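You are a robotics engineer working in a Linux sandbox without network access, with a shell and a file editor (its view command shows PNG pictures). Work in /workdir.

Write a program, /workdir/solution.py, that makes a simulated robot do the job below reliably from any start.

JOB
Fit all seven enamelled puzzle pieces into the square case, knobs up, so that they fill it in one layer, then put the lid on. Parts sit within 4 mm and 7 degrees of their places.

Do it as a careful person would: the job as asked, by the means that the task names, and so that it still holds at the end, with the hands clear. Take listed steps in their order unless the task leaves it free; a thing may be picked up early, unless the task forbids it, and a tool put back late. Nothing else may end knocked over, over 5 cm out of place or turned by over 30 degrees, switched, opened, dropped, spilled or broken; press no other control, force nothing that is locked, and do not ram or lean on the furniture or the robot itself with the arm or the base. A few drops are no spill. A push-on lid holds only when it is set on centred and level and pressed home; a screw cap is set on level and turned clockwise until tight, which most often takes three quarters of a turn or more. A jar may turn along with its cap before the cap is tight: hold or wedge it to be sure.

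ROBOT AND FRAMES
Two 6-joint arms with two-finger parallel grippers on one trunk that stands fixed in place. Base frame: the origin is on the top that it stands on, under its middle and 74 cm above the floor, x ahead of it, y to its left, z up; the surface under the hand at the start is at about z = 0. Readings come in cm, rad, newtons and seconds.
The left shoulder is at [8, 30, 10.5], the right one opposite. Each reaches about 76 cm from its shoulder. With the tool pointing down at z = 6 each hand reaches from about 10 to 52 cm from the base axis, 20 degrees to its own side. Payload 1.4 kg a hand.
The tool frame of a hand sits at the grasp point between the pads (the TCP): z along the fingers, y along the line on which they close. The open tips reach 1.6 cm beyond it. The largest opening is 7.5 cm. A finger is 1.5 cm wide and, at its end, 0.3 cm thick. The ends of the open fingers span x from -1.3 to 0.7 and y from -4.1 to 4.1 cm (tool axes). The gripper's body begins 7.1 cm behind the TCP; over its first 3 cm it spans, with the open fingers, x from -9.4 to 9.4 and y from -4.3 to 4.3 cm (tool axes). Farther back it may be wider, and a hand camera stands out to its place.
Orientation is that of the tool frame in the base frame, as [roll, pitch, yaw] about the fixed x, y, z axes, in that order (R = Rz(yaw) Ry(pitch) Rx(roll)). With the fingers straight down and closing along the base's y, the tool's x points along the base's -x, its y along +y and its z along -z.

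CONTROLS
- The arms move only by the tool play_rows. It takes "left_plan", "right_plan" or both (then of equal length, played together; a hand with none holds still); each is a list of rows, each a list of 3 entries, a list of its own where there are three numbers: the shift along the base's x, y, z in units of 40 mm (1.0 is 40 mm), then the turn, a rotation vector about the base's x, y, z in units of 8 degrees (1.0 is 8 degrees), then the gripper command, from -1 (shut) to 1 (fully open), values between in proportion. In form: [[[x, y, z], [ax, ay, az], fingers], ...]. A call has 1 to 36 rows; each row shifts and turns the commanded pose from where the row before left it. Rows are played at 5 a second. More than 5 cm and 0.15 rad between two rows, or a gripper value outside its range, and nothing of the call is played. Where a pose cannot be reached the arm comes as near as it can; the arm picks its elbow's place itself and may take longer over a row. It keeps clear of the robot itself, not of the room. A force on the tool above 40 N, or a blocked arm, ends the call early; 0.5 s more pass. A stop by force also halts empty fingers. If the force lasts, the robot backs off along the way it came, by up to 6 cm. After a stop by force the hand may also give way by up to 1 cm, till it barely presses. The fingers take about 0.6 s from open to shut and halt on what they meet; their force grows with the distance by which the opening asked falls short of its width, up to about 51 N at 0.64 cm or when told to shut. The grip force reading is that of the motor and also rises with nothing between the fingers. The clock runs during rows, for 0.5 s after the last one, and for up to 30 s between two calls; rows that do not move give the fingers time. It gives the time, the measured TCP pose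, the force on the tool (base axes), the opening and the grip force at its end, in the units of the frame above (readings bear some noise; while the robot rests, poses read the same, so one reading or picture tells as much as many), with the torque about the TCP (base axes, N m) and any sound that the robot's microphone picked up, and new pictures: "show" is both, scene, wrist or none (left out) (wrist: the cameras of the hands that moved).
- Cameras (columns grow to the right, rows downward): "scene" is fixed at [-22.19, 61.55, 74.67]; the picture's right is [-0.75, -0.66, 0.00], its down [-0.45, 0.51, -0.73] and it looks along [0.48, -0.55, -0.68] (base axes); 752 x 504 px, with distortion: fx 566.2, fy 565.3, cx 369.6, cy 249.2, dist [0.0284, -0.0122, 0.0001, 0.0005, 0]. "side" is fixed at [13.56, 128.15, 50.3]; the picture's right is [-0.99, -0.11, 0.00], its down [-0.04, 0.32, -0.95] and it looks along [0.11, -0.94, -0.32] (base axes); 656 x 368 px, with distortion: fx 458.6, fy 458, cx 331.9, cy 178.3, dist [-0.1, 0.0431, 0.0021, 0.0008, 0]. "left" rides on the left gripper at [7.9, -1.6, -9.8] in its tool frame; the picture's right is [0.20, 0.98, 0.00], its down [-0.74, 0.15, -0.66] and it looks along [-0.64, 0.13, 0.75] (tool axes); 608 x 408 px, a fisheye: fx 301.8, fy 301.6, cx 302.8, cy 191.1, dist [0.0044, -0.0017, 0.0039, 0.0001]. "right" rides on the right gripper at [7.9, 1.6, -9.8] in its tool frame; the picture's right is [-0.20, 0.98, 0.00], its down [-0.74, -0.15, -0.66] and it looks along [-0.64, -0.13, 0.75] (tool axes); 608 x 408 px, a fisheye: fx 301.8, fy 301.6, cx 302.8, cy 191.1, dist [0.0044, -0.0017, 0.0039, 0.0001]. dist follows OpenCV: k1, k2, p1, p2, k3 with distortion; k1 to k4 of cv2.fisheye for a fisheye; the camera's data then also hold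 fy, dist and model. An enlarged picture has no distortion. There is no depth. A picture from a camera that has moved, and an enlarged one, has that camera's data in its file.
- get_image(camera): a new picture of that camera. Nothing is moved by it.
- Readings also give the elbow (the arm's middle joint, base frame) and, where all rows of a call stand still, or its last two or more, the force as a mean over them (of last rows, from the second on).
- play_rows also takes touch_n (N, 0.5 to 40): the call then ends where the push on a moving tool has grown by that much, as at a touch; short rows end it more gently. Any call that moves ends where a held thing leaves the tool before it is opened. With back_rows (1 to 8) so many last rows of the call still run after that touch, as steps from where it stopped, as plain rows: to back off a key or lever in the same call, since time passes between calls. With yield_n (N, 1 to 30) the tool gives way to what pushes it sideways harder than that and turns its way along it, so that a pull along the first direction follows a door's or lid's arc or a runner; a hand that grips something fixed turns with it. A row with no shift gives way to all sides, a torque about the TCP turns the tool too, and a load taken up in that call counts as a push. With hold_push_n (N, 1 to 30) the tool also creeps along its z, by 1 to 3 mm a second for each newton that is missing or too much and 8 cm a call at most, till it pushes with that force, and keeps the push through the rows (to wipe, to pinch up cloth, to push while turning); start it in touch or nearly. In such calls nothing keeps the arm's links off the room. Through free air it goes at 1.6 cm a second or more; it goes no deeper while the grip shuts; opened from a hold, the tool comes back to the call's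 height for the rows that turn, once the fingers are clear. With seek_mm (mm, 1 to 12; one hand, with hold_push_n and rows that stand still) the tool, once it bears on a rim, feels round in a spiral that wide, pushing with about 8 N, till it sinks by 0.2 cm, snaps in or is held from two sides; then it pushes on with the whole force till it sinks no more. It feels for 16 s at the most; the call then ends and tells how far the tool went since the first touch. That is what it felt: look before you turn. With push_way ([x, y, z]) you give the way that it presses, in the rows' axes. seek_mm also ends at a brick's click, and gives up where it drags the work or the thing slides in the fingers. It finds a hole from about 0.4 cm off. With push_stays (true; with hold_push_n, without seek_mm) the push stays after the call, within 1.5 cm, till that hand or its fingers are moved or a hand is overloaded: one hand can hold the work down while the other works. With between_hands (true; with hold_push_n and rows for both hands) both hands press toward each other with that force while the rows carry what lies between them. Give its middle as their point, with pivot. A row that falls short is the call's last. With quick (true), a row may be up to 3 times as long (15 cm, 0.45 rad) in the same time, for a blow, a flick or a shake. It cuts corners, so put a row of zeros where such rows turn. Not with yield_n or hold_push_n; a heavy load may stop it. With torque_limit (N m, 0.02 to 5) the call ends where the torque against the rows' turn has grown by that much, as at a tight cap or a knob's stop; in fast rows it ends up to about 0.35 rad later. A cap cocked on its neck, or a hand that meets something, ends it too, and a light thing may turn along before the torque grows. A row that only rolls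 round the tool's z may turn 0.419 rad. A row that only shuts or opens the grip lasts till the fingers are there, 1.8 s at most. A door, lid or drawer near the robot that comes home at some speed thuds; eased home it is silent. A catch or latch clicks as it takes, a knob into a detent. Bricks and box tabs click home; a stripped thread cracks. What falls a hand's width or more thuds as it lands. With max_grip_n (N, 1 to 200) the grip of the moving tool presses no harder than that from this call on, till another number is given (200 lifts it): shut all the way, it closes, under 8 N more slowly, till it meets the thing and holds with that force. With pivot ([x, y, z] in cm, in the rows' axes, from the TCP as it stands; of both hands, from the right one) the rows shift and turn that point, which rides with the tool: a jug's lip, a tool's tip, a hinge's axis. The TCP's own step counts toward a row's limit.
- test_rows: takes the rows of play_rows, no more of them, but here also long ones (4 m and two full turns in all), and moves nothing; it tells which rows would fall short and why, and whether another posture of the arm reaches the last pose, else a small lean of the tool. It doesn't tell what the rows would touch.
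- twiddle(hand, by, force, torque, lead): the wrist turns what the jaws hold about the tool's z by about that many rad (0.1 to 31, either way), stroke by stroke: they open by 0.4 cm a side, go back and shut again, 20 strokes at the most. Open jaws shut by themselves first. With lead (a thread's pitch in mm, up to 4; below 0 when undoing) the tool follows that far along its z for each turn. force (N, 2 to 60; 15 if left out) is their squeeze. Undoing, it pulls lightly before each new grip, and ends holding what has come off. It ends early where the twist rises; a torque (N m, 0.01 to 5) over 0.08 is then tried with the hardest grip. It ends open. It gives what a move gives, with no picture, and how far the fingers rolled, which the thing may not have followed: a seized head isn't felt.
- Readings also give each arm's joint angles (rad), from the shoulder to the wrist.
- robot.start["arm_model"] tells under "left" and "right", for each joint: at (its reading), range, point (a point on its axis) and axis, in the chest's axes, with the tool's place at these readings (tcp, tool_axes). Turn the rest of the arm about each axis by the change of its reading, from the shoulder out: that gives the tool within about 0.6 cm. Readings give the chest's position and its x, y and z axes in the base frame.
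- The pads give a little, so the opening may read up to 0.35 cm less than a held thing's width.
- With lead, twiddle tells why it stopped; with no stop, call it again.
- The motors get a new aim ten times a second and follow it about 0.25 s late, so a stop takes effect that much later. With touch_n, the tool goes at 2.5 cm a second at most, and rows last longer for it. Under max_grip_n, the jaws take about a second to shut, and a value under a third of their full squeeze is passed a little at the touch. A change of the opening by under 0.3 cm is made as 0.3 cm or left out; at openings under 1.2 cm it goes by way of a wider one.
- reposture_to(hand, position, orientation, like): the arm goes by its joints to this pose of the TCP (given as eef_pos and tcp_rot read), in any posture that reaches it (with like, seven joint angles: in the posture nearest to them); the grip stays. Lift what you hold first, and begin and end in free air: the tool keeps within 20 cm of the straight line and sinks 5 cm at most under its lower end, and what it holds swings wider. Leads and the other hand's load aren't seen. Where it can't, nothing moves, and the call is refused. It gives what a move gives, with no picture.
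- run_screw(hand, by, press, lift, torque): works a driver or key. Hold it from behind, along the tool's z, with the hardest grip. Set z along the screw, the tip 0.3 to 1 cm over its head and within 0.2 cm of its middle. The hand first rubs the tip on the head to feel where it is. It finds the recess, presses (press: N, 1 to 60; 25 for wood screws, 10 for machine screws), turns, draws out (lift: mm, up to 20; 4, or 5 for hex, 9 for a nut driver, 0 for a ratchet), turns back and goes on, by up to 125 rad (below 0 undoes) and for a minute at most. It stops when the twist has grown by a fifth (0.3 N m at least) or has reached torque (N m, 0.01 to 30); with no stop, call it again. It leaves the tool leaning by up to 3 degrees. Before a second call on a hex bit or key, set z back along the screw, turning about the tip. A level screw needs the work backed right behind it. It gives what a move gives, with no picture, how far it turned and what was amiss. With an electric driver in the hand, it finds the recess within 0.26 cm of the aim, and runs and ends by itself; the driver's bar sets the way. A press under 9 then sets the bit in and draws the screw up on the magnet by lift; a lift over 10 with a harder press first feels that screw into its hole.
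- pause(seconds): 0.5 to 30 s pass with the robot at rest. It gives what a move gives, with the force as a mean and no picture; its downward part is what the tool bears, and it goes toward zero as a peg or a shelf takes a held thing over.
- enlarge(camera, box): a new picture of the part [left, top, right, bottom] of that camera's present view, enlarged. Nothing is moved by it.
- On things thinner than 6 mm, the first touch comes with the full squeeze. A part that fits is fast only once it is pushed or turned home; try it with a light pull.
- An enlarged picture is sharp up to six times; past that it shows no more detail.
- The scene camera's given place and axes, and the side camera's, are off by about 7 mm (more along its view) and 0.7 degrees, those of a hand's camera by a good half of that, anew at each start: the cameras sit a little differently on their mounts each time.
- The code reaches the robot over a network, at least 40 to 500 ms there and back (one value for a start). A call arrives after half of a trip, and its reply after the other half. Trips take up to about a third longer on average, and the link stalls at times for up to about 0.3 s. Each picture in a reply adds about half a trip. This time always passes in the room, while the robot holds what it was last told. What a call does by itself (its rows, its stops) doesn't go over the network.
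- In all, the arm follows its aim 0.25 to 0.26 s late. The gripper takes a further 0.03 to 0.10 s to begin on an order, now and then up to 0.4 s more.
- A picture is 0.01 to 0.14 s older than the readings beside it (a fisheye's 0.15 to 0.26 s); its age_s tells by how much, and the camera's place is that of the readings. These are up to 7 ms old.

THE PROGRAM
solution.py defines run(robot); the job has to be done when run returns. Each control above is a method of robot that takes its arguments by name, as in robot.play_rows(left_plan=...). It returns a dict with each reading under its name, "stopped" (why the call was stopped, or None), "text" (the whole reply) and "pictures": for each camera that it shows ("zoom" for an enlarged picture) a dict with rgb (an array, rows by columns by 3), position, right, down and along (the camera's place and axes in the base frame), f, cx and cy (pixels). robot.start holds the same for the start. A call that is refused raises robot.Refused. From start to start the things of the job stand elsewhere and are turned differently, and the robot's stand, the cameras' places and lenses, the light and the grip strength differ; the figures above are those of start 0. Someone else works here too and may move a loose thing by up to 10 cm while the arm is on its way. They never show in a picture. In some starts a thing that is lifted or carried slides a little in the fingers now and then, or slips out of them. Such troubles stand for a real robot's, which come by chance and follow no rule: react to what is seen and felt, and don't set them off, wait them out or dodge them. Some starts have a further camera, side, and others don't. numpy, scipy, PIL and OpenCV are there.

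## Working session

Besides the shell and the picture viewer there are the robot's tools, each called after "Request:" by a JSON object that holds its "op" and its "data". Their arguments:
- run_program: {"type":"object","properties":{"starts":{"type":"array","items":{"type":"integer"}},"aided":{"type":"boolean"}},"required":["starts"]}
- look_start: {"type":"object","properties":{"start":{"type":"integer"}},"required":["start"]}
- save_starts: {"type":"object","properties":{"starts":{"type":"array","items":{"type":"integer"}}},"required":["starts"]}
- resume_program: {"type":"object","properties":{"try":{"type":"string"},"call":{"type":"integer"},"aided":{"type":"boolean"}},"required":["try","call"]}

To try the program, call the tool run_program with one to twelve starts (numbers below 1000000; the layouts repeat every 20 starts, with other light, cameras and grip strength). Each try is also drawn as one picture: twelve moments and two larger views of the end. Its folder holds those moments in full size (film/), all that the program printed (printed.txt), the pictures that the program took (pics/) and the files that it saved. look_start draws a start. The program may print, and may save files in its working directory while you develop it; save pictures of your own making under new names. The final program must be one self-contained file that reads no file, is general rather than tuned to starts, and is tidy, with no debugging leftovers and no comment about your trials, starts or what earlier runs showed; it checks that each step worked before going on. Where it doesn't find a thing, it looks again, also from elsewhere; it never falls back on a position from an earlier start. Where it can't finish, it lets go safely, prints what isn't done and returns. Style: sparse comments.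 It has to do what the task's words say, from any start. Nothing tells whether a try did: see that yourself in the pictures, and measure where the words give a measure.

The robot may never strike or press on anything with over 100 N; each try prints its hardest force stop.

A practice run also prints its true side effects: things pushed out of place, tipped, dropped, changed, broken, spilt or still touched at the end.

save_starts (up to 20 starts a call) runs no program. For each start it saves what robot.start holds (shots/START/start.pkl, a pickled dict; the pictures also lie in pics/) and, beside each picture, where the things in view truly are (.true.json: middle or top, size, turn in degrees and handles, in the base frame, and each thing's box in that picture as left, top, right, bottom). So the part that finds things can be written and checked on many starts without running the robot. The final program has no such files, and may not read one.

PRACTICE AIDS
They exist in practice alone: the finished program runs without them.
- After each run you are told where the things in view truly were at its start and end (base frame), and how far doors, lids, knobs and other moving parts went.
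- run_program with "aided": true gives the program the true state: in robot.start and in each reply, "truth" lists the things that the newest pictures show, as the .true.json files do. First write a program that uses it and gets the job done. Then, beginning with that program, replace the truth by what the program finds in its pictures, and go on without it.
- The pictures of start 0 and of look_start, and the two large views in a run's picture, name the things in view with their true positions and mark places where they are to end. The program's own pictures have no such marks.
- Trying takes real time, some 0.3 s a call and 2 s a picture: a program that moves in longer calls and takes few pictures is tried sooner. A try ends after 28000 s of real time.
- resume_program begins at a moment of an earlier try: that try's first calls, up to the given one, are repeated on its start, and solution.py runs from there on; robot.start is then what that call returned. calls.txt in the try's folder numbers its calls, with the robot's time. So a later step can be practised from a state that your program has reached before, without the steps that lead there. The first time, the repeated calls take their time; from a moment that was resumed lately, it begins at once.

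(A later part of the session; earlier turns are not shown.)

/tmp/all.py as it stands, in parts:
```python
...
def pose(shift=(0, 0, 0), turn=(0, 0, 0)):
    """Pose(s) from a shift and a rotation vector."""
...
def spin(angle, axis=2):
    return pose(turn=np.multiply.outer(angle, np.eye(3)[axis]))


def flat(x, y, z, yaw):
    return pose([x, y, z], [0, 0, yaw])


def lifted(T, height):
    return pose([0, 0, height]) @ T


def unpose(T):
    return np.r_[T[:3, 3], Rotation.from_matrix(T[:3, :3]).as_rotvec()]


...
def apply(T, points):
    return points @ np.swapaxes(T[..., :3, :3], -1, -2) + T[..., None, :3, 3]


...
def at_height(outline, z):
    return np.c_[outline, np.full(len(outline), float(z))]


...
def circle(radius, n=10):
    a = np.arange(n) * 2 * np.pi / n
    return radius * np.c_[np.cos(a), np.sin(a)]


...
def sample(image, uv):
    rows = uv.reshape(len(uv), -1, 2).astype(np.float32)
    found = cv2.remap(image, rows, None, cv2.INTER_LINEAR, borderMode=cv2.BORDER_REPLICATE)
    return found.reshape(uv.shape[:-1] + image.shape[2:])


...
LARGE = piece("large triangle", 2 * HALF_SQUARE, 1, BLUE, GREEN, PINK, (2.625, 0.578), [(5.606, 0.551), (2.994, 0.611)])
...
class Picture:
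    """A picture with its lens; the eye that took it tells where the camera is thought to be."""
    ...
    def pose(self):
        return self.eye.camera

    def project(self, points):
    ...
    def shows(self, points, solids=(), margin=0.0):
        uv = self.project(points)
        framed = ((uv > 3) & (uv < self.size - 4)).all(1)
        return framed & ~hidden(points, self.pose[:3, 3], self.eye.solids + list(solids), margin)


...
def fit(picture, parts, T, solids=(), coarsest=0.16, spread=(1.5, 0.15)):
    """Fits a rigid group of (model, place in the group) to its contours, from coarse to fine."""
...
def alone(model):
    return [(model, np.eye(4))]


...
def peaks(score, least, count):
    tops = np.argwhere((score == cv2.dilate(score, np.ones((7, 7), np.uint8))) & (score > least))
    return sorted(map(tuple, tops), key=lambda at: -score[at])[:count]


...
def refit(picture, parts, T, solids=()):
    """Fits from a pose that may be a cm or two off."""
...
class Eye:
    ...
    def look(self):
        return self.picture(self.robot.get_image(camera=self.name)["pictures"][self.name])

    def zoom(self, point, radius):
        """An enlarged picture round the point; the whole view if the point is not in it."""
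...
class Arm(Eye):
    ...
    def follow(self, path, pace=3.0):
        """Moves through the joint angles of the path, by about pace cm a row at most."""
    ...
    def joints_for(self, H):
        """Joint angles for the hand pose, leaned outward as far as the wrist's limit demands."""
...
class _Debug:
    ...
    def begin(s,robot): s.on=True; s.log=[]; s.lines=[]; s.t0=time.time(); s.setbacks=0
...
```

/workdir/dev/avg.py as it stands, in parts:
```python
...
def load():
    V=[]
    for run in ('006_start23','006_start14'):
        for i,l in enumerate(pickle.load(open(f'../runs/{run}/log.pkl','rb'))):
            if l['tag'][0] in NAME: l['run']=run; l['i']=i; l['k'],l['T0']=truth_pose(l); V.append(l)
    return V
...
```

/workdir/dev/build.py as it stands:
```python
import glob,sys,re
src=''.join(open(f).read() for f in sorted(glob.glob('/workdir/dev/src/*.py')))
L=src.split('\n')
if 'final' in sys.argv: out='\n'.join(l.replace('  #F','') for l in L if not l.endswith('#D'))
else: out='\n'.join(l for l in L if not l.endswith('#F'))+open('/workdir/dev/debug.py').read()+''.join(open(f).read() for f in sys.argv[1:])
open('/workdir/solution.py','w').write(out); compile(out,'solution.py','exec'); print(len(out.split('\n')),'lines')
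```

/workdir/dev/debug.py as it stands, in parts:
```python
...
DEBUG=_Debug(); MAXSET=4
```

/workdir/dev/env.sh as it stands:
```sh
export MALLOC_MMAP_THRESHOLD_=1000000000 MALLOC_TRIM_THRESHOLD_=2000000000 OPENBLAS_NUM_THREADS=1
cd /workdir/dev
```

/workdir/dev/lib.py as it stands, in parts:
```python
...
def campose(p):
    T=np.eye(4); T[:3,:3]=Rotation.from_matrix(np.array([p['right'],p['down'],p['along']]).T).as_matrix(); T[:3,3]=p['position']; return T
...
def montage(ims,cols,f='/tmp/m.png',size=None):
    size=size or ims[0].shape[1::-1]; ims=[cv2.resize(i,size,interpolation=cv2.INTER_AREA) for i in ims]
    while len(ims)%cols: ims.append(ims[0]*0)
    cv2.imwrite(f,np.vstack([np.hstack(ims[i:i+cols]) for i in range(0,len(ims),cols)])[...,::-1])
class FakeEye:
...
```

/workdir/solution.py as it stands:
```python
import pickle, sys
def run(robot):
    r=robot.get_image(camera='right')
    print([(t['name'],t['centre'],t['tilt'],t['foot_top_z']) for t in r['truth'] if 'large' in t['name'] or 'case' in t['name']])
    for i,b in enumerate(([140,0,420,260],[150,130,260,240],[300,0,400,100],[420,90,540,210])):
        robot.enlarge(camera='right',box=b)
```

```bash
cd /workdir; ls runs/011_start3 runs/011_start3/pics; grep -n "" runs/010_start3/notes.txt | sed -n 28,110p
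```

```text
runs/011_start3:
calls.txt
film
film.png
pics
printed.txt
solution.py

runs/011_start3/pics:
155_right.json
155_right.png
156_right.json
156_right.png
157_zoom.json
157_zoom.png
158_zoom.json
158_zoom.png
159_zoom.json
159_zoom.png
160_zoom.json
160_zoom.png
28:  87.0 p24 insert large triangle [-0.10 0.00] [0.10 0.00] 0.27
29:  95.3 p25 hold True 0.89 74 [0.09 0.08 0.12 -0.21 -0.67 0.05]
30:  95.3 p25 track case True 0.69 60
31:  95.3 p25 absorb left case 0.69 [-0.34 -0.30 -0.41 0.53 0.92 -0.73] 2.22
32:  95.3 p25 align [0.21 0.45 0.54] 0.53 1
33:  97.8 p26 hold True 0.88 72 [0.01 0.01 0.05 -0.15 0.15 -0.02]
34:  97.8 p26 track case False 0.69 56
35:  97.8 p26 SETBACK the case is not seen where it stood
36: 103.2 p26 lower 3.00 [-0.07 0.11 -0.24] [-1.00 1.20 5.70]
37: 104.2 p26 lower 2.70 [0.04 0.18 -0.55] [0.70 -2.20 9.40]
38: 107.3 p27 track large triangle True 0.81 73
39: 107.3 p27 absorb left large triangle 0.81 [0.15 0.16 -0.62 0.09 12.21 -0.52] 0.19
40: 113.4 p28 track large triangle True 0.94 147
41: 113.4 p28 absorb left large triangle 0.94 [0.05 0.22 0.18 -0.52 -0.25 0.17] 0.47
42: 113.4 p28 track medium triangle True 0.80 81
43: 113.4 p28 absorb left medium triangle 0.80 [0.13 -0.05 -0.01 0.18 0.67 -0.01] 0.41
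44: 113.4 p29 found left case 0.72 [32.16 -1.96 0.23] False
45: 113.4 p29 absorb left case 0.72 [0.00 0.00 0.23 0.49 0.71 -0.00] 3.37
46: 113.4 p29 plan large triangle right 0.03 True 0 [50.00 -7.00] [28.10 -2.97 4.07]
47: 123.7 p30 track large triangle True 0.89 140
48: 123.7 p30 absorb right large triangle 0.89 [-0.59 0.97 0.15 1.27 -0.90 0.95] 3.47
49: 125.8 p31 track large triangle True 0.88 105
50: 125.8 p31 absorb right large triangle 0.88 [0.05 0.10 0.05 0.45 -0.18 -0.22] 1.00
51: 132.4 p31 gripped 1.16 [-0.00 -0.01 -0.17 -0.00 -0.00 -0.00]
52: 133.8 p32 hold True 0.89 85 [0.03 0.01 -0.11 -0.32 -0.51 -0.35]
53: 133.8 p32 insert large triangle [-0.10 0.00] [0.10 0.00] 0.27
54: 137.6 p33 hold True 0.90 87 [-0.05 0.03 0.03 0.20 -0.23 0.15]
55: 137.6 p33 track case True 0.88 103
56: 137.6 p33 absorb right case 0.88 [0.09 0.51 -0.02 -1.04 -0.75 -0.30] 2.27
57: 137.6 p33 align [-0.52 -0.37 0.30] 0.65 1
58: 141.2 p34 hold True 0.92 78 [0.22 -0.23 -0.19 -0.98 0.17 -0.19]
59: 141.2 p34 track case True 0.72 80
60: 141.2 p34 absorb right case 0.72 [0.04 0.01 0.05 -2.07 -1.03 -0.58] 1.86
61: 141.2 p34 align [0.18 -0.21 -0.35] 0.28 0.08
62: 146.6 p35 hold True 0.92 78 [0.02 -0.02 -0.04 0.01 -0.00 0.01]
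63: 146.6 p35 track case True 0.77 88
64: 146.6 p35 absorb right case 0.77 [0.21 0.15 -0.50 1.30 -1.92 -0.39] 5.88
65: 146.6 p35 align [-0.05 0.06 -0.01] 0.09 0.08
66: 152.0 p36 hold True 0.94 79 [0.02 -0.02 0.01 0.09 -0.01 0.07]
67: 152.0 p36 track case True 0.77 89
68: 152.0 p36 absorb right case 0.77 [0.21 0.05 -0.49 1.63 -2.03 -0.37] 5.78
69: 152.0 p36 align [0.07 0.14 -0.03] 0.16 0.08
70: 157.4 p37 hold True 0.94 79 [0.01 -0.00 0.01 -0.14 0.01 0.01]
71: 157.4 p37 track case True 0.78 89
72: 157.4 p37 absorb right case 0.78 [0.09 0.10 -0.27 0.58 -1.29 -0.01] 2.06
73: 157.4 p37 align [0.00 0.01 0.14] 0.04 0.08
74: 158.8 p37 lower 1.87 [-0.03 0.05 -0.12] [-0.70 -0.80 -1.10]
75: 159.8 p37 lower 1.60 [-0.03 -0.02 -0.18] [0.80 0.40 -0.70]
76: 160.8 p37 lower 1.34 [0.06 0.06 0.01] [0.30 0.10 -0.70]
77: 161.8 p37 lower 1.07 [-0.06 0.02 -0.02] [0.90 0.60 -1.30]
78: 162.8 p37 lower 0.80 [-0.05 -0.02 0.04] [0.20 0.40 -0.40]
79: 163.8 p37 lower 0.53 [0.03 -0.04 0.01] [0.00 0.40 -0.20]
80: 164.8 p37 lower 0.27 [0.03 0.05 -0.00] [0.40 0.50 1.20]
81: 165.8 p37 lower 0.00 [0.01 0.07 -0.24] [-0.60 -0.70 1.00]
82: 167.9 p38 hold True 0.90 75 [0.04 -0.03 -0.03 -0.50 0.46 0.05]
83: 167.9 p38 track case True 0.69 74
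84: 167.9 p38 absorb right case 0.69 [-0.14 -0.03 0.42 -0.04 3.02 0.15] 2.59
85: 167.9 p38 align [0.05 0.04 0.16] 0.08 0.06
86: 173.3 p39 hold True 0.93 76 [-0.02 -0.01 0.02 -0.31 0.75 0.40]
87: 173.3 p39 track case True 0.73 79
88: 173.3 p39 absorb right case 0.73 [-0.27 -0.03 0.46 -0.47 2.84 0.17] 2.62
89: 173.3 p39 align [0.03 0.06 0.15] 0.09 0.06
90: 178.7 p40 hold True 0.93 75 [-0.01 -0.01 -0.01 -0.14 0.76 0.66]
91: 178.7 p40 track case True 0.80 86
92: 178.7 p40 absorb right case 0.80 [-0.13 0.02 0.19 0.66 1.96 0.23] 3.31
93: 178.7 p40 align [0.03 0.03 0.07] 0.07 0.06
94: 184.1 p41 hold True 0.94 76 [-0.04 0.01 0.03 -0.24 1.09 0.52]
95: 184.1 p41 track case True 0.76 65
96: 184.1 p41 absorb right case 0.76 [-0.10 -0.01 0.13 0.11 1.14 0.13] 0.26
97: 184.1 p41 align [0.01 0.07 0.08] 0.10 0.06
98: 185.4 p41 lower 0.26 [-0.00 -0.02 -0.25] [2.00 -0.20 13.80]
99: 186.4 p41 lower 0.00 [-0.00 -0.04 -0.46] [2.20 0.20 16.80]
100: 189.0 p42 track case True 0.66 68
101: 189.0 p42 absorb right case 0.66 [-0.02 -0.10 0.39 -0.29 1.66 0.01] 1.03
102: 189.0 p42 seated large triangle 0.91 [-0.26 -0.10 0.45 0.55 1.23 0.36]
103: 190.7 p42 plan large triangle right 0.00 True 0 [230.00 0.00] [27.59 -2.46 2.95]
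104: 197.2 p43 track large triangle True 0.66 95
105: 197.2 p43 absorb right large triangle 0.66 [0.11 0.25 -0.06 1.08 -1.54 -0.09] 0.01
106: 200.0 p44 track large triangle True 0.70 84
107: 200.0 p44 absorb right large triangle 0.70 [0.16 -0.11 0.10 -0.14 -0.19 -0.42] 1.90
108: 208.2 p44 gripped 1.19 [-0.09 -0.05 0.03 0.00 0.00 -0.00]
109: 209.6 p45 hold True 0.86 71 [-0.12 0.17 0.10 -0.07 0.68 0.48]
110: 209.6 p45 insert large triangle [-0.10 0.00] [0.10 0.00] 0.27
```

```bash
. /workdir/dev/env.sh; python -c "
from lib import *
ims=[cv2.imread(f'/workdir/runs/011_start3/pics/{n}.png')[...,::-1] for n in ['156_right','157_zoom','158_zoom','159_zoom','160_zoom']]
print([i.shape for i in ims])
out=[]
for im in ims[1:]:
    k=min(760/im.shape[1],560/im.shape[0]); im=cv2.resize(im,None,fx=k,fy=k); o=np.zeros((560,760,3),np.uint8); o[:im.shape[0],:im.shape[1]]=im[:560,:760]; out.append(o)
montage(out,2)
"
```

```text
[(408, 608, 3), (608, 608, 3), (608, 608, 3), (608, 608, 3), (608, 608, 3)]
```

View /tmp/m.png

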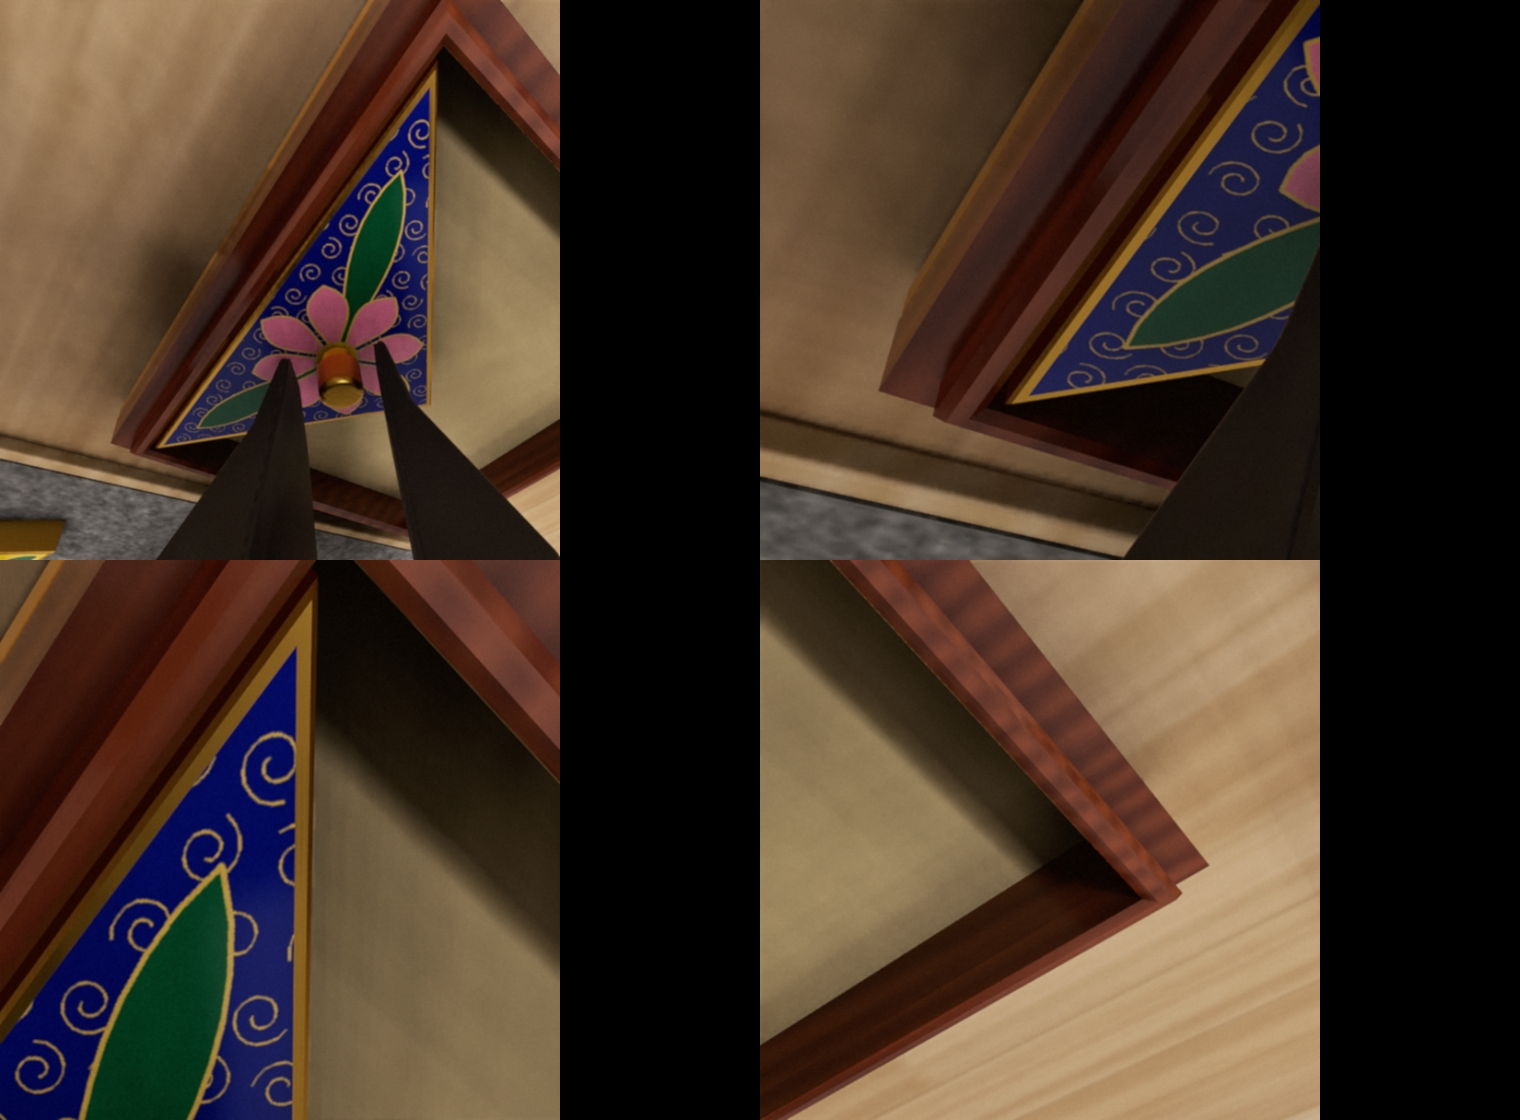

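View /workdir/runs/011_start3/pics/156_right.png

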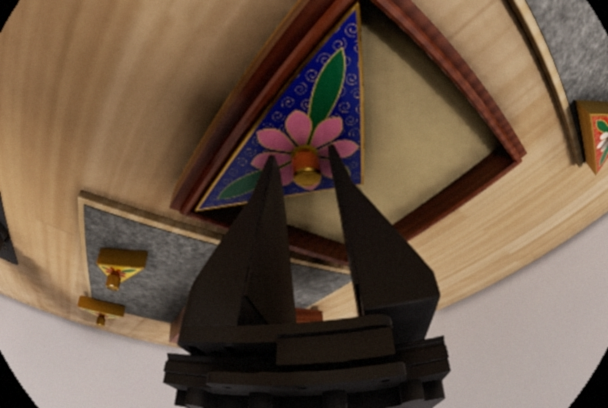

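```bash
. /workdir/dev/env.sh; cat > probe1.py <<'E'

def run(robot):
    import pickle
    r=robot.get_image(camera='right'); l=robot.get_image(camera='left')
    robot.start=dict(r); robot.start['pictures']={'right':r['pictures']['right'],'left':l['pictures']['left']}
    DEBUG.begin(robot)
    job=Job(robot); DEBUG.job=job
    arm=job.arms[1]
    arm.fingers=1.0
    arm.follow([arm.joints_for(lifted(arm.hand,u)) for u in (2,4,6)])
    out=[]
    for yaw,dx,dy,z,lean in ((0,0,0,9,0),(50,-2,-2,8,0),(100,0,-3,9,0),(-50,-3,0,8,0),(150,0,0,10,0),(180,-2,2,8,0),(20,-6,-2,14,0),(110,0,-8,7,0),(30,4,2,7,0)):
        H=flat(31+dx,-2+dy,z,np.radians(yaw))@DOWN
        try: q=arm.joints_for(H)
        except Setback: print('no',yaw); continue
        arm.follow([q]); robot.pause(seconds=0.5)
        out.append([arm.look().data, arm.zoom(np.array([32.1,-1.8,2.]),12).data, arm.zoom(np.array([28.,-1.9,2.5]),7.5).data]+[arm.zoom(np.array([32.1+a,-1.8+b,2.]),5).data for a in (-5,5) for b in (-5,5)])
    pickle.dump(out,open('views.pkl','wb'))
E
python build.py probe1.py
```

```text
1369 lines
```

Request:
{"op": "resume_program", "data": {"try": "010_start3", "call": 128}}

```text
start 3: the program crashed; ended at 190 s after 2 calls; force stops 0; side effects: none; picture: runs/012_start3/film.png
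truly, at the start (base frame, cm): square case middle [32.1, -1.8, 1.4], turned -88.0 degrees; large triangle middle [37.8, 24.5, 2.6], turned 38.0 degrees; large triangle middle [27.4, 40.8, 2.3], turned 151.0 degrees; medium triangle middle [45.1, 14.8, 2.6], turned 0.0 degrees; square block middle [46.2, 35.6, 2.6], turned -134.0 degrees; slanted block middle [25.5, 16.7, 2.6], turned -86.0 degrees; small triangle middle [22.4, -22.0, 2.6], turned 77.0 degrees; small triangle middle [23.2, -39.9, 2.6], turned -163.0 degrees; enamelled lid middle [41.3, -32.2, 3.5], turned 7.0 degrees; puzzle board middle [36.5, 24.9, 0.5], turned -88.0 degrees; lid board middle [33.1, -27.5, 0.5], turned -83.0 degrees
truly, at the end (base frame, cm): square case middle [32.1, -1.8, 1.4], turned -88.0 degrees; large triangle middle [37.8, 24.5, 2.6], turned 38.0 degrees; large triangle middle [28.5, -1.9, 2.6], turned -87.0 degrees; medium triangle middle [45.1, 14.8, 2.6], turned 0.0 degrees; square block middle [46.2, 35.6, 2.6], turned -134.0 degrees; slanted block middle [25.5, 16.7, 2.6], turned -86.0 degrees; small triangle middle [22.4, -22.0, 2.6], turned 77.0 degrees; small triangle middle [23.2, -39.9, 2.6], turned -163.0 degrees; enamelled lid middle [41.3, -32.2, 3.5], turned 7.0 degrees; lid board middle [33.1, -27.5, 0.5], turned -83.0 degrees; puzzle board middle [36.5, 24.9, 0.5], turned -88.0 degrees
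Traceback (most recent call last):
  File "solution.py", line 1357, in run
    job=Job(robot); DEBUG.job=job
  File "solution.py", line 980, in __init__
    self.arms = [Arm(robot, side, self.world, slice(18 * i, 18 * i + 18)) for i, side in enumerate(SHOULDER)]
                 ~~~^^^^^^^^^^^^^^^^^^^^^^^^^^^^^^^^^^^^^^^^^^^^^^^^^^^^^
  File "solution.py", line 588, in __init__
    self.mount = inv(tool_pose(robot.start, side)) @ self.camera
                     ~~~~~~~~~^^^^^^^^^^^^^^^^^^^
  File "solution.py", line 554, in tool_pose
    return pose(reply[side + "_eef_pos"], Rotation.from_euler("xyz", reply[side + "_tcp_rot"]).as_rotvec())
                ~~~~~^^^^^^^^^^^^^^^^^^^
KeyError: 'left_eef_pos'
```

```bash
. /workdir/dev/env.sh; sed -i "s/robot.start=dict(r);/robot.start=dict(robot.pause(seconds=0.5));/" probe1.py; python build.py probe1.py
```

```text
1369 lines
```

Request:
{"op": "resume_program", "data": {"try": "010_start3", "call": 128}}

```text
start 3: the program ran to its end; ended at 241 s after 76 calls; force stops 0; side effects: none; picture: runs/013_start3/film.png
truly, at the start (base frame, cm): square case middle [32.1, -1.8, 1.4], turned -88.0 degrees; large triangle middle [37.8, 24.5, 2.6], turned 38.0 degrees; large triangle middle [27.4, 40.8, 2.3], turned 151.0 degrees; medium triangle middle [45.1, 14.8, 2.6], turned 0.0 degrees; square block middle [46.2, 35.6, 2.6], turned -134.0 degrees; slanted block middle [25.5, 16.7, 2.6], turned -86.0 degrees; small triangle middle [22.4, -22.0, 2.6], turned 77.0 degrees; small triangle middle [23.2, -39.9, 2.6], turned -163.0 degrees; enamelled lid middle [41.3, -32.2, 3.5], turned 7.0 degrees; puzzle board middle [36.5, 24.9, 0.5], turned -88.0 degrees; lid board middle [33.1,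 -27.5, 0.5], turned -83.0 degrees
truly, at the end (base frame, cm): square case middle [32.1, -1.8, 1.4], turned -88.0 degrees; large triangle middle [37.8, 24.5, 2.6], turned 38.0 degrees; large triangle middle [28.5, -1.9, 2.6], turned -87.0 degrees; medium triangle middle [45.1, 14.8, 2.6], turned 0.0 degrees; square block middle [46.2, 35.6, 2.6], turned -134.0 degrees; slanted block middle [25.5, 16.7, 2.6], turned -86.0 degrees; small triangle middle [22.4, -22.0, 2.6], turned 77.0 degrees; small triangle middle [23.2, -39.9, 2.6], turned -163.0 degrees; enamelled lid middle [41.3, -32.2, 3.5], turned 7.0 degrees; puzzle board middle [36.5, 24.9, 0.5], turned -88.0 degrees; lid board middle [33.1, -27.5, 0.5], turned -83.0 degrees
no 180
```

```bash
. /workdir/dev/env.sh; cat > t_sec.py <<'E'
from lib import *
V=pickle.load(open('/workdir/runs/013_start3/views.pkl','rb'))
res=[]
for v in V:
    pics=[Picture(d,FakeEye(campose(d))) for d in v]
    T=flat(27.8,-1.9,2.5,np.radians(-87))
    f=refit(pics[1],alone(LARGE),T); f=fit(pics[2],alone(LARGE),f.pose)
    print(f.quality,f.matched,unpose(f.pose), [campose(d)[:3,3]-campose(v[0])[:3,3] for d in v][-1])
    res.append(f.pose)
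pickle.dump(res,open('/tmp/res.pkl','wb'))
montage([v[1]['rgb'] for v in V],4,size=(400,400))
E
python t_sec.py
```

```text
0.8269230769230769 129 [27.93 -1.18  2.83  0.05 -0.02 -1.52] [ 0.   -0.01  0.  ]
0.8076923076923077 126 [27.71 -1.14  2.94  0.03 -0.01 -1.52] [0. 0. 0.]
0.6942675159235668 109 [27.77 -1.21  2.94  0.03 -0.   -1.51] [ 0.   -0.01  0.  ]
0.8152866242038217 128 [27.99 -1.12  3.06  0.05  0.01 -1.52] [0. 0. 0.]
0.7961783439490446 125 [27.93 -1.21  3.05  0.04 -0.01 -1.51] [0.   0.01 0.  ]
0.9166666666666666 143 [28.01 -1.05  2.92  0.04 -0.   -1.52] [0. 0. 0.]
0.8636363636363636 133 [27.96 -1.37  2.96  0.03 -0.02 -1.52] [0. 0. 0.]
0.6910569105691057 85 [27.8  -1.26  2.78  0.01 -0.03 -1.52] [0.01 0.   0.  ]
```

View /tmp/m.png

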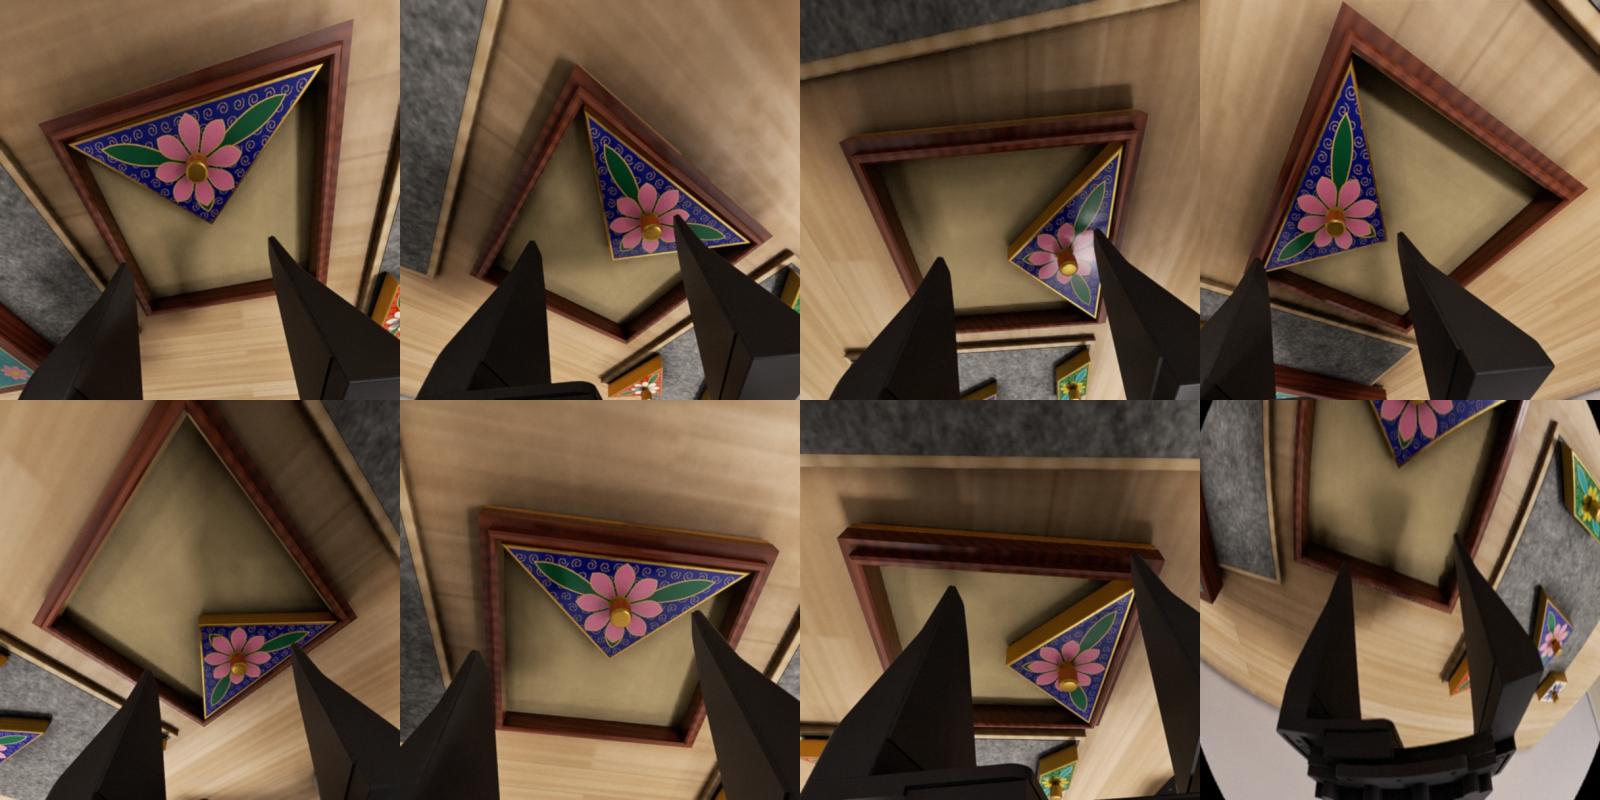

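```bash
. /workdir/dev/env.sh; cat > t_sec2.py <<'E'
from lib import *
V=pickle.load(open('/workdir/runs/013_start3/views.pkl','rb')); res=pickle.load(open('/tmp/res.pkl','rb'))
views=[]
for v,P in zip(V,res):
    W=inv(P@pose([0,0,-2.5]))
    pics=[]
    for d in v:
        if d.get('model')=='fisheye' and pics: continue
        cam=W@campose(d); tool=cam@inv(pose([7.9,1.6,-9.8]))
        pics.append(Picture(d,FakeEye(cam)))
    views.append(pics)
pickle.dump([[(p.data,p.pose) for p in v] for v in views],open('/tmp/views.pkl','wb'))
def prof(pics,C,k,pts,ts):
    # pts (n,2) r,z
    Wl=C@spin(k*np.pi/2)
    P=apply(Wl,np.stack(np.broadcast_arrays(pts[:,0,None],ts[None],pts[:,1,None]),-1).reshape(-1,3))
    out=np.full((len(P),3),np.nan)
    for p in sorted(pics[1:],key=lambda p:p.data['f']):
        ok=p.shows(P); 
        ok=np.broadcast_to(ok.reshape(len(pts),-1).all(0),(len(pts),len(ts))).ravel()
        if ok.any(): out[ok]=sample(p.data['rgb'].astype(np.float32),p.project(P).reshape(len(pts),-1,2)).reshape(-1,3)[ok]
    return out.reshape(len(pts),len(ts),3)
C=flat(0,4.25,0,0)
rows=[]
for i,pics in enumerate(views):
    row=[]
    for k in range(4):
        r=np.arange(5.5,10,0.02); im=prof(pics,C,k,np.c_[r,0*r+2.5],np.arange(-8.5,8.5,0.045))
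        row.append(np.pad(np.nan_to_num(255*(im/255)**0.6).astype(np.uint8),((2,2),(2,2),(0,0))))
    rows+=row
montage(rows[:20],4)
E
python t_sec2.py
```

```text
(no output)
```

View /tmp/m.png

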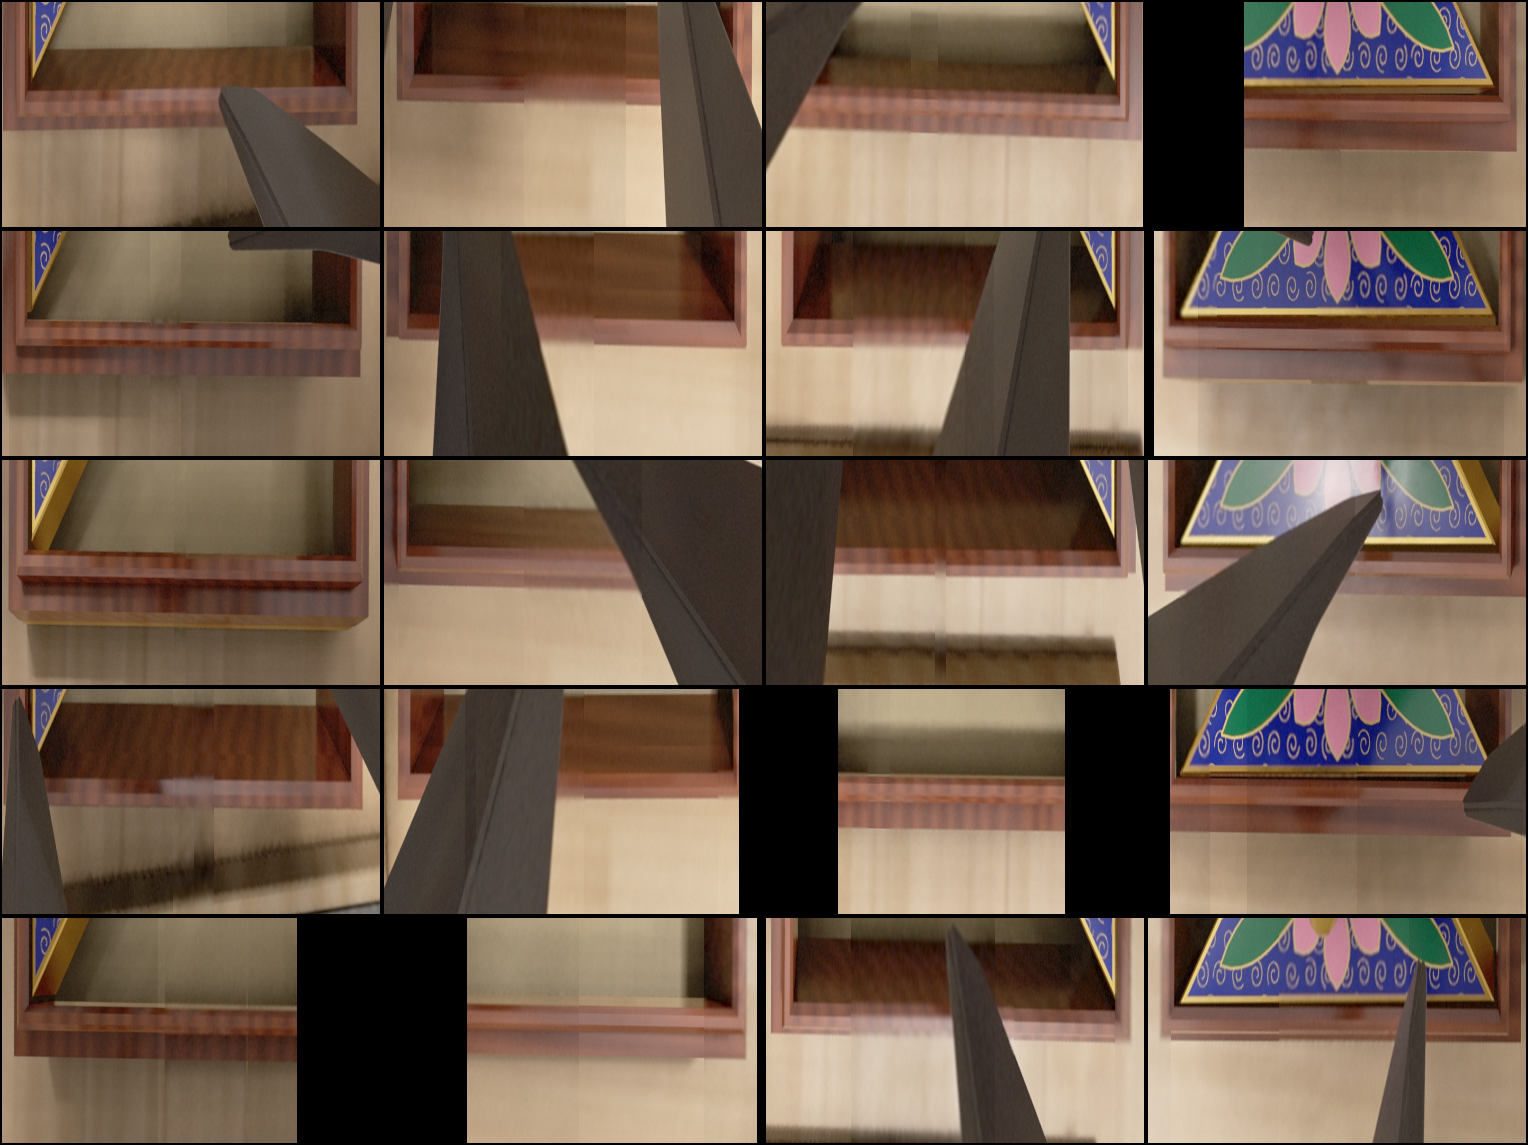

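```bash
. /workdir/dev/env.sh; cat > t_sec3.py <<'E'
from lib import *
from scipy.optimize import minimize
from scipy.ndimage import gaussian_filter1d
views=[[Picture(d,FakeEye(c)) for d,c in v] for v in pickle.load(open('/tmp/views.pkl','rb'))]
def prof(pics,C,k,r,ts):
    Wl=C@spin(k*np.pi/2)
    P=apply(Wl,np.stack(np.broadcast_arrays(r[:,None],ts[None],2.5),-1).reshape(-1,3))
    out=np.full((len(P),3),np.nan)
    for p in sorted(pics[1:],key=lambda p:p.data['f']):
        uv=p.project(P); ok=((uv>3)&(uv<p.size-4)).all(1)
        ok=np.broadcast_to(ok.reshape(len(r),-1).all(0),(len(r),len(ts))).ravel()
        if ok.any(): out[ok]=sample(p.data['rgb'].astype(np.float32),uv.reshape(len(r),-1,2)).reshape(-1,3)[ok]
    return np.log(out.reshape(len(r),len(ts),3)+10)
r=np.arange(5.2,10.2,0.01); ts=np.arange(-6,6,0.25)
def grads(C,i,k,r=r):
    im=prof(views[i],C,k,r,ts); g=gaussian_filter1d(im,1.5,axis=0,order=1)
    g=g[:,~np.isnan(g).any((0,2))]
    return norm(np.median(g,1),axis=1) if g.shape[1]>8 else None
def sharp(yaw):
    return sum((g**2).sum() for i in range(7) for k in range(4) for g in [grads(flat(0,4.25,0,yaw),i,k,np.arange(7.1,9,0.01))] if g is not None)
for y in np.radians([-1,-.75,-.5,-.25,0,.25,.5,.75,1]): print(np.degrees(y),sharp(y))
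E
python t_sec3.py
```

```text
-1.0 3.600266192449774
-0.7500000000000001 6.775554836158127
-0.5 10.372477369397766
-0.25 13.258516207537964
0.0 13.240555102215396
0.25 8.96202202821138
0.5 5.28796140042093
0.7500000000000001 2.77626654860129
1.0 1.3563514169175896
```

```bash
. /workdir/dev/env.sh; sed -i '$d' t_sec3.py; cat >> t_sec3.py <<'E'
from scipy.signal import find_peaks
C=flat(0,4.25,0,np.radians(-0.15))
ims=[]; lines={}
for k in range(4):
    S=220; im=np.full((int(3.6*S),int(1.9*S),3),255,np.uint8)
    def px(a,b): return (int((a-6.9)*S*16),int((3.4-b)*S*16))
    for a in np.arange(7,8.8,0.1): cv2.line(im,px(a,-1),px(a,4),(200,200,200) if abs(a*2-round(a*2))<.01 else (238,238,238),1,8,4)
    for b in np.arange(0,3.4,0.1): cv2.line(im,px(6,b),px(9,b),(200,200,200) if abs(b*2-round(b*2))<.01 else (238,238,238),1,8,4)
    for i in range(8):
        g=grads(C,i,k)
        if g is None: continue
        eye=(inv(C@spin(k*np.pi/2))@views[i][0].pose)[:3,3]
        pk,_=find_peaks(g,prominence=0.012)
        for j in pk:
            s=(r[j]-eye[0])/(2.5-eye[2]); lines.setdefault(k,[]).append((r[j],s,g[j],i))
            col=tuple(int(c) for c in cv2.applyColorMap(np.uint8([[i*32]]),cv2.COLORMAP_JET)[0,0])
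            cv2.line(im,px(r[j]+s*(-3),-0.5),px(r[j]+s*1,3.5),col,1+(g[j]>0.06),cv2.LINE_AA,4)
    ims.append(im)
montage(ims,4); pickle.dump(lines,open('/tmp/lines.pkl','wb'))
E
python t_sec3.py
```

```text
(no output)
```

View /tmp/m.png

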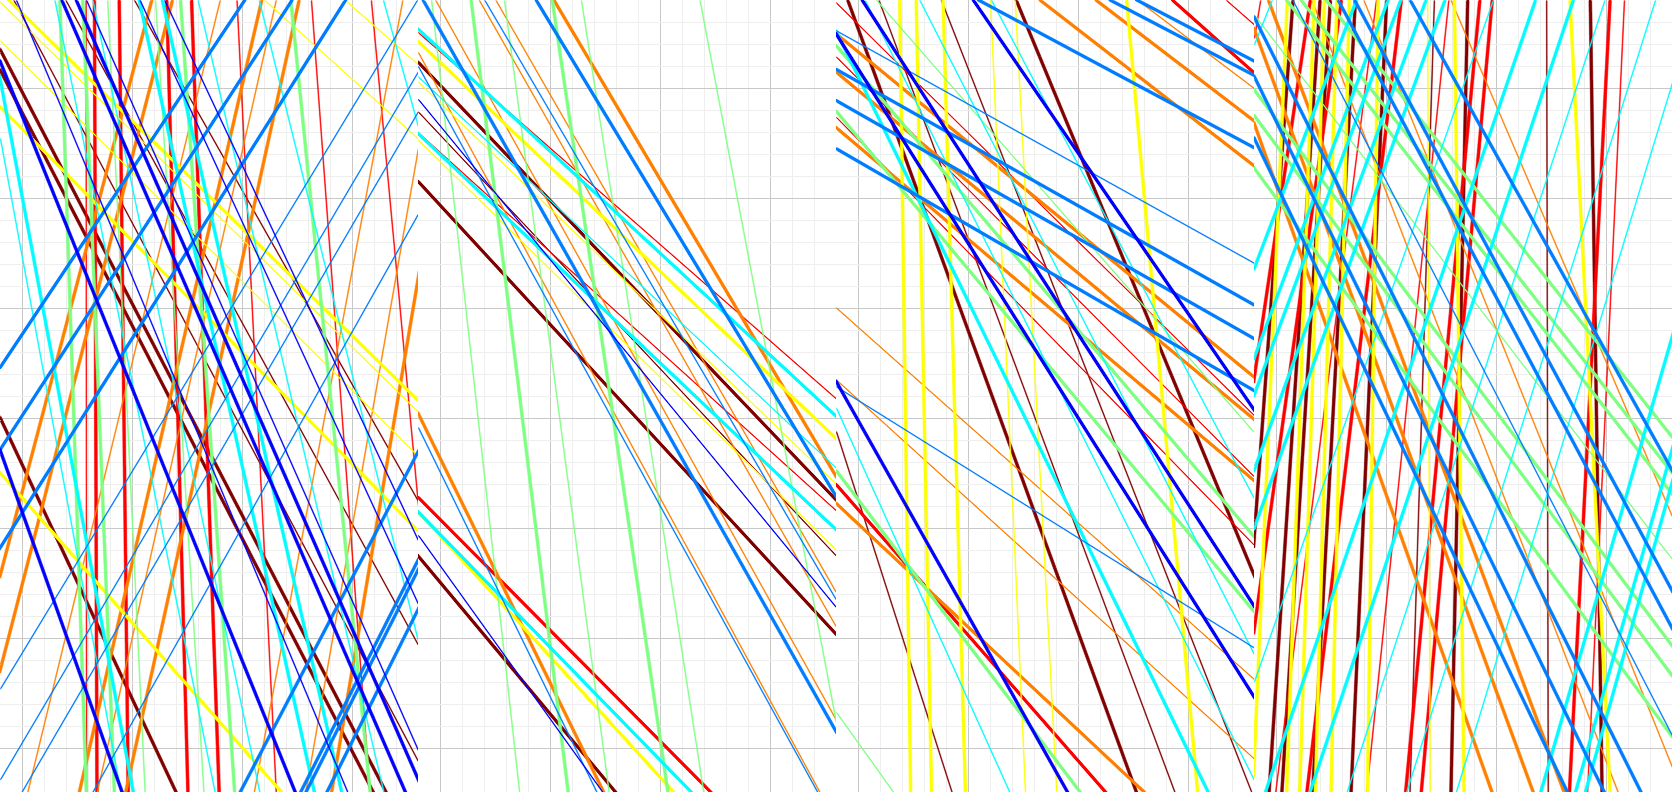

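```bash
. /workdir/dev/env.sh; cat > t_sec4.py <<'E'
from lib import *
from scipy.optimize import minimize
lines=pickle.load(open('/tmp/lines.pkl','rb'))
R,Z=np.meshgrid(np.arange(6.9,8.8,0.01),np.arange(3.4,-0.2,-0.01))
def dens(dx,dy,s=0.025,ks=range(4)):
    D=0*R
    for k in ks:
        off=(dx,dy,-dx,-dy)[k]
        for i in range(8):
            d=0*R
            for r0,sl,g,ii in lines[k]:
                if ii==i and not (k==3 and r0<7.25): d=np.maximum(d,np.exp(-.5*((r0-off+sl*(Z-2.5)-R)/s)**2/(1+sl*sl)))
            D+=d
    return D
best=max(((dens(a,b)[::2,::2]**5).sum(),a,b) for a in np.arange(-.1,.11,.025) for b in np.arange(-.16,.11,.025)); print(best)
D=dens(*best[1:])
for at in peaks(np.float32(D),8,16): print('%.2f %.2f  %.1f'%(R[at],Z[at],D[at]))
im=cv2.applyColorMap(np.uint8(255*D/D.max()),cv2.COLORMAP_INFERNO); cv2.imwrite('/tmp/m.png',cv2.resize(im,None,fx=2.5,fy=2.5))
E
python t_sec4.py
```

```text
(np.float64(476774094.7384896), np.float64(0.024999999999999967), np.float64(-0.03500000000000003))
7.30 2.48  21.7
7.44 2.60  19.5
7.67 2.63  18.8
8.41 1.88  16.4
7.80 1.95  16.3
7.81 2.46  15.6
7.24 0.83  15.5
7.80 2.38  15.3
7.42 2.83  14.9
7.79 2.24  14.9
7.65 2.13  14.4
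7.41 2.36  14.3
7.28 2.76  13.7
7.29 2.94  13.2
8.43 0.69  12.5
8.43 1.32  12.4
```

View /tmp/m.png

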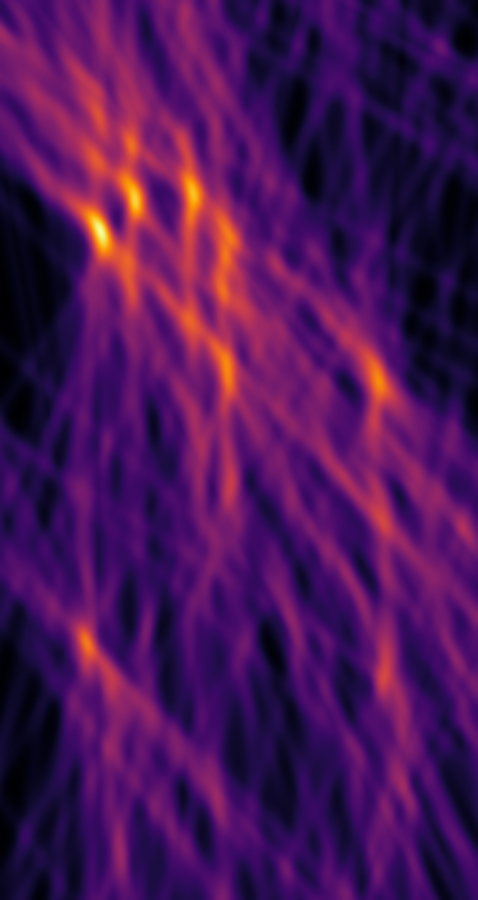

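```bash
. /workdir/dev/env.sh; python - <<'E'
import json,glob,collections
S=collections.defaultdict(collections.Counter)
for f in glob.glob('/workdir/shots/*/pics/*scene.true.json'):
    j=json.load(open(f)); L=j if isinstance(j,list) else j.get('things',j)
    for t in L:
        if t.get('tilt',0)==0: S[t['name']][(tuple(t['size']),tuple(t['foot_top_z']),t['centre'][2])]+=1
for k,v in S.items(): print(k,dict(v))
print(L[0],L[1])
E
cat > t_sec5.py <<'E'
from lib import *
views=[[Picture(d,FakeEye(c)) for d,c in v] for v in pickle.load(open('/tmp/views.pkl','rb'))]
ims=[]
for i in (2,4,6):
    p=views[i][2]; im=cv2.resize(p.data['rgb'],None,fx=3,fy=3,interpolation=cv2.INTER_CUBIC)
    def line(P,col): cv2.polylines(im,[np.round(((p.project(P)+.5)*3-.5)*16).astype(np.int32)],True,col,1,cv2.LINE_AA,4)
    line(at_height(LARGE.outline,2.5),(0,255,0))
    for z,c in ((.9,(0,255,255)),(.7,(255,0,255))): line(at_height(LARGE.outline,z),c)
    for z,c in ((4.3,(0,255,255)),(4.1,(255,0,255)),(2.5,(0,255,0))): line(at_height(circle(.6,30),z),c)
    u,v=((p.project(np.array([0,2.2,2.5])))*3).astype(int); ims.append(im[max(v-330,0):,max(u-270,0):][:660,:540])
montage(ims,3)
E
python t_sec5.py
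```

```text
square case {((16.7, 16.7, 2.8), (0.0, 2.8), 1.4): 20}
large triangle {((14.1, 7.1, 3.4), (0.9, 4.3), 2.6): 25, ((14.1, 7.1, 3.4), (0.0, 3.4), 1.7): 2}
medium triangle {((9.9, 4.9, 3.4), (0.9, 4.3), 2.6): 15}
square block {((7.0, 7.0, 3.4), (0.9, 4.3), 2.6): 7}
slanted block {((10.5, 3.5, 3.4), (0.9, 4.3), 2.6): 19}
small triangle {((6.9, 3.5, 3.4), (0.9, 4.3), 2.6): 25, ((6.9, 3.5, 3.4), (0.0, 3.4), 1.7): 9}
enamelled lid {((16.7, 16.7, 5.1), (0.9, 6.0), 3.5): 17}
puzzle board {((27.6, 27.6, 0.9), (0.0, 0.9), 0.5): 20}
lid board {((27.6, 27.6, 0.9), (0.0, 0.9), 0.5): 20}
{'name': 'square case', 'centre': [31.5, -0.8, 1.4], 'size': [16.7, 16.7, 2.8], 'yaw': -98.0, 'tilt': 0, 'foot_top_z': [0.0, 2.8], 'box': [304, 219, 367, 264]} {'name': 'large triangle', 'centre': [38.1, 25.1, 2.6], 'size': [14.1, 7.1, 3.4], 'yaw': 32.0, 'tilt': 0, 'foot_top_z': [0.9, 4.3], 'box': [292, 306, 337, 345]}
```

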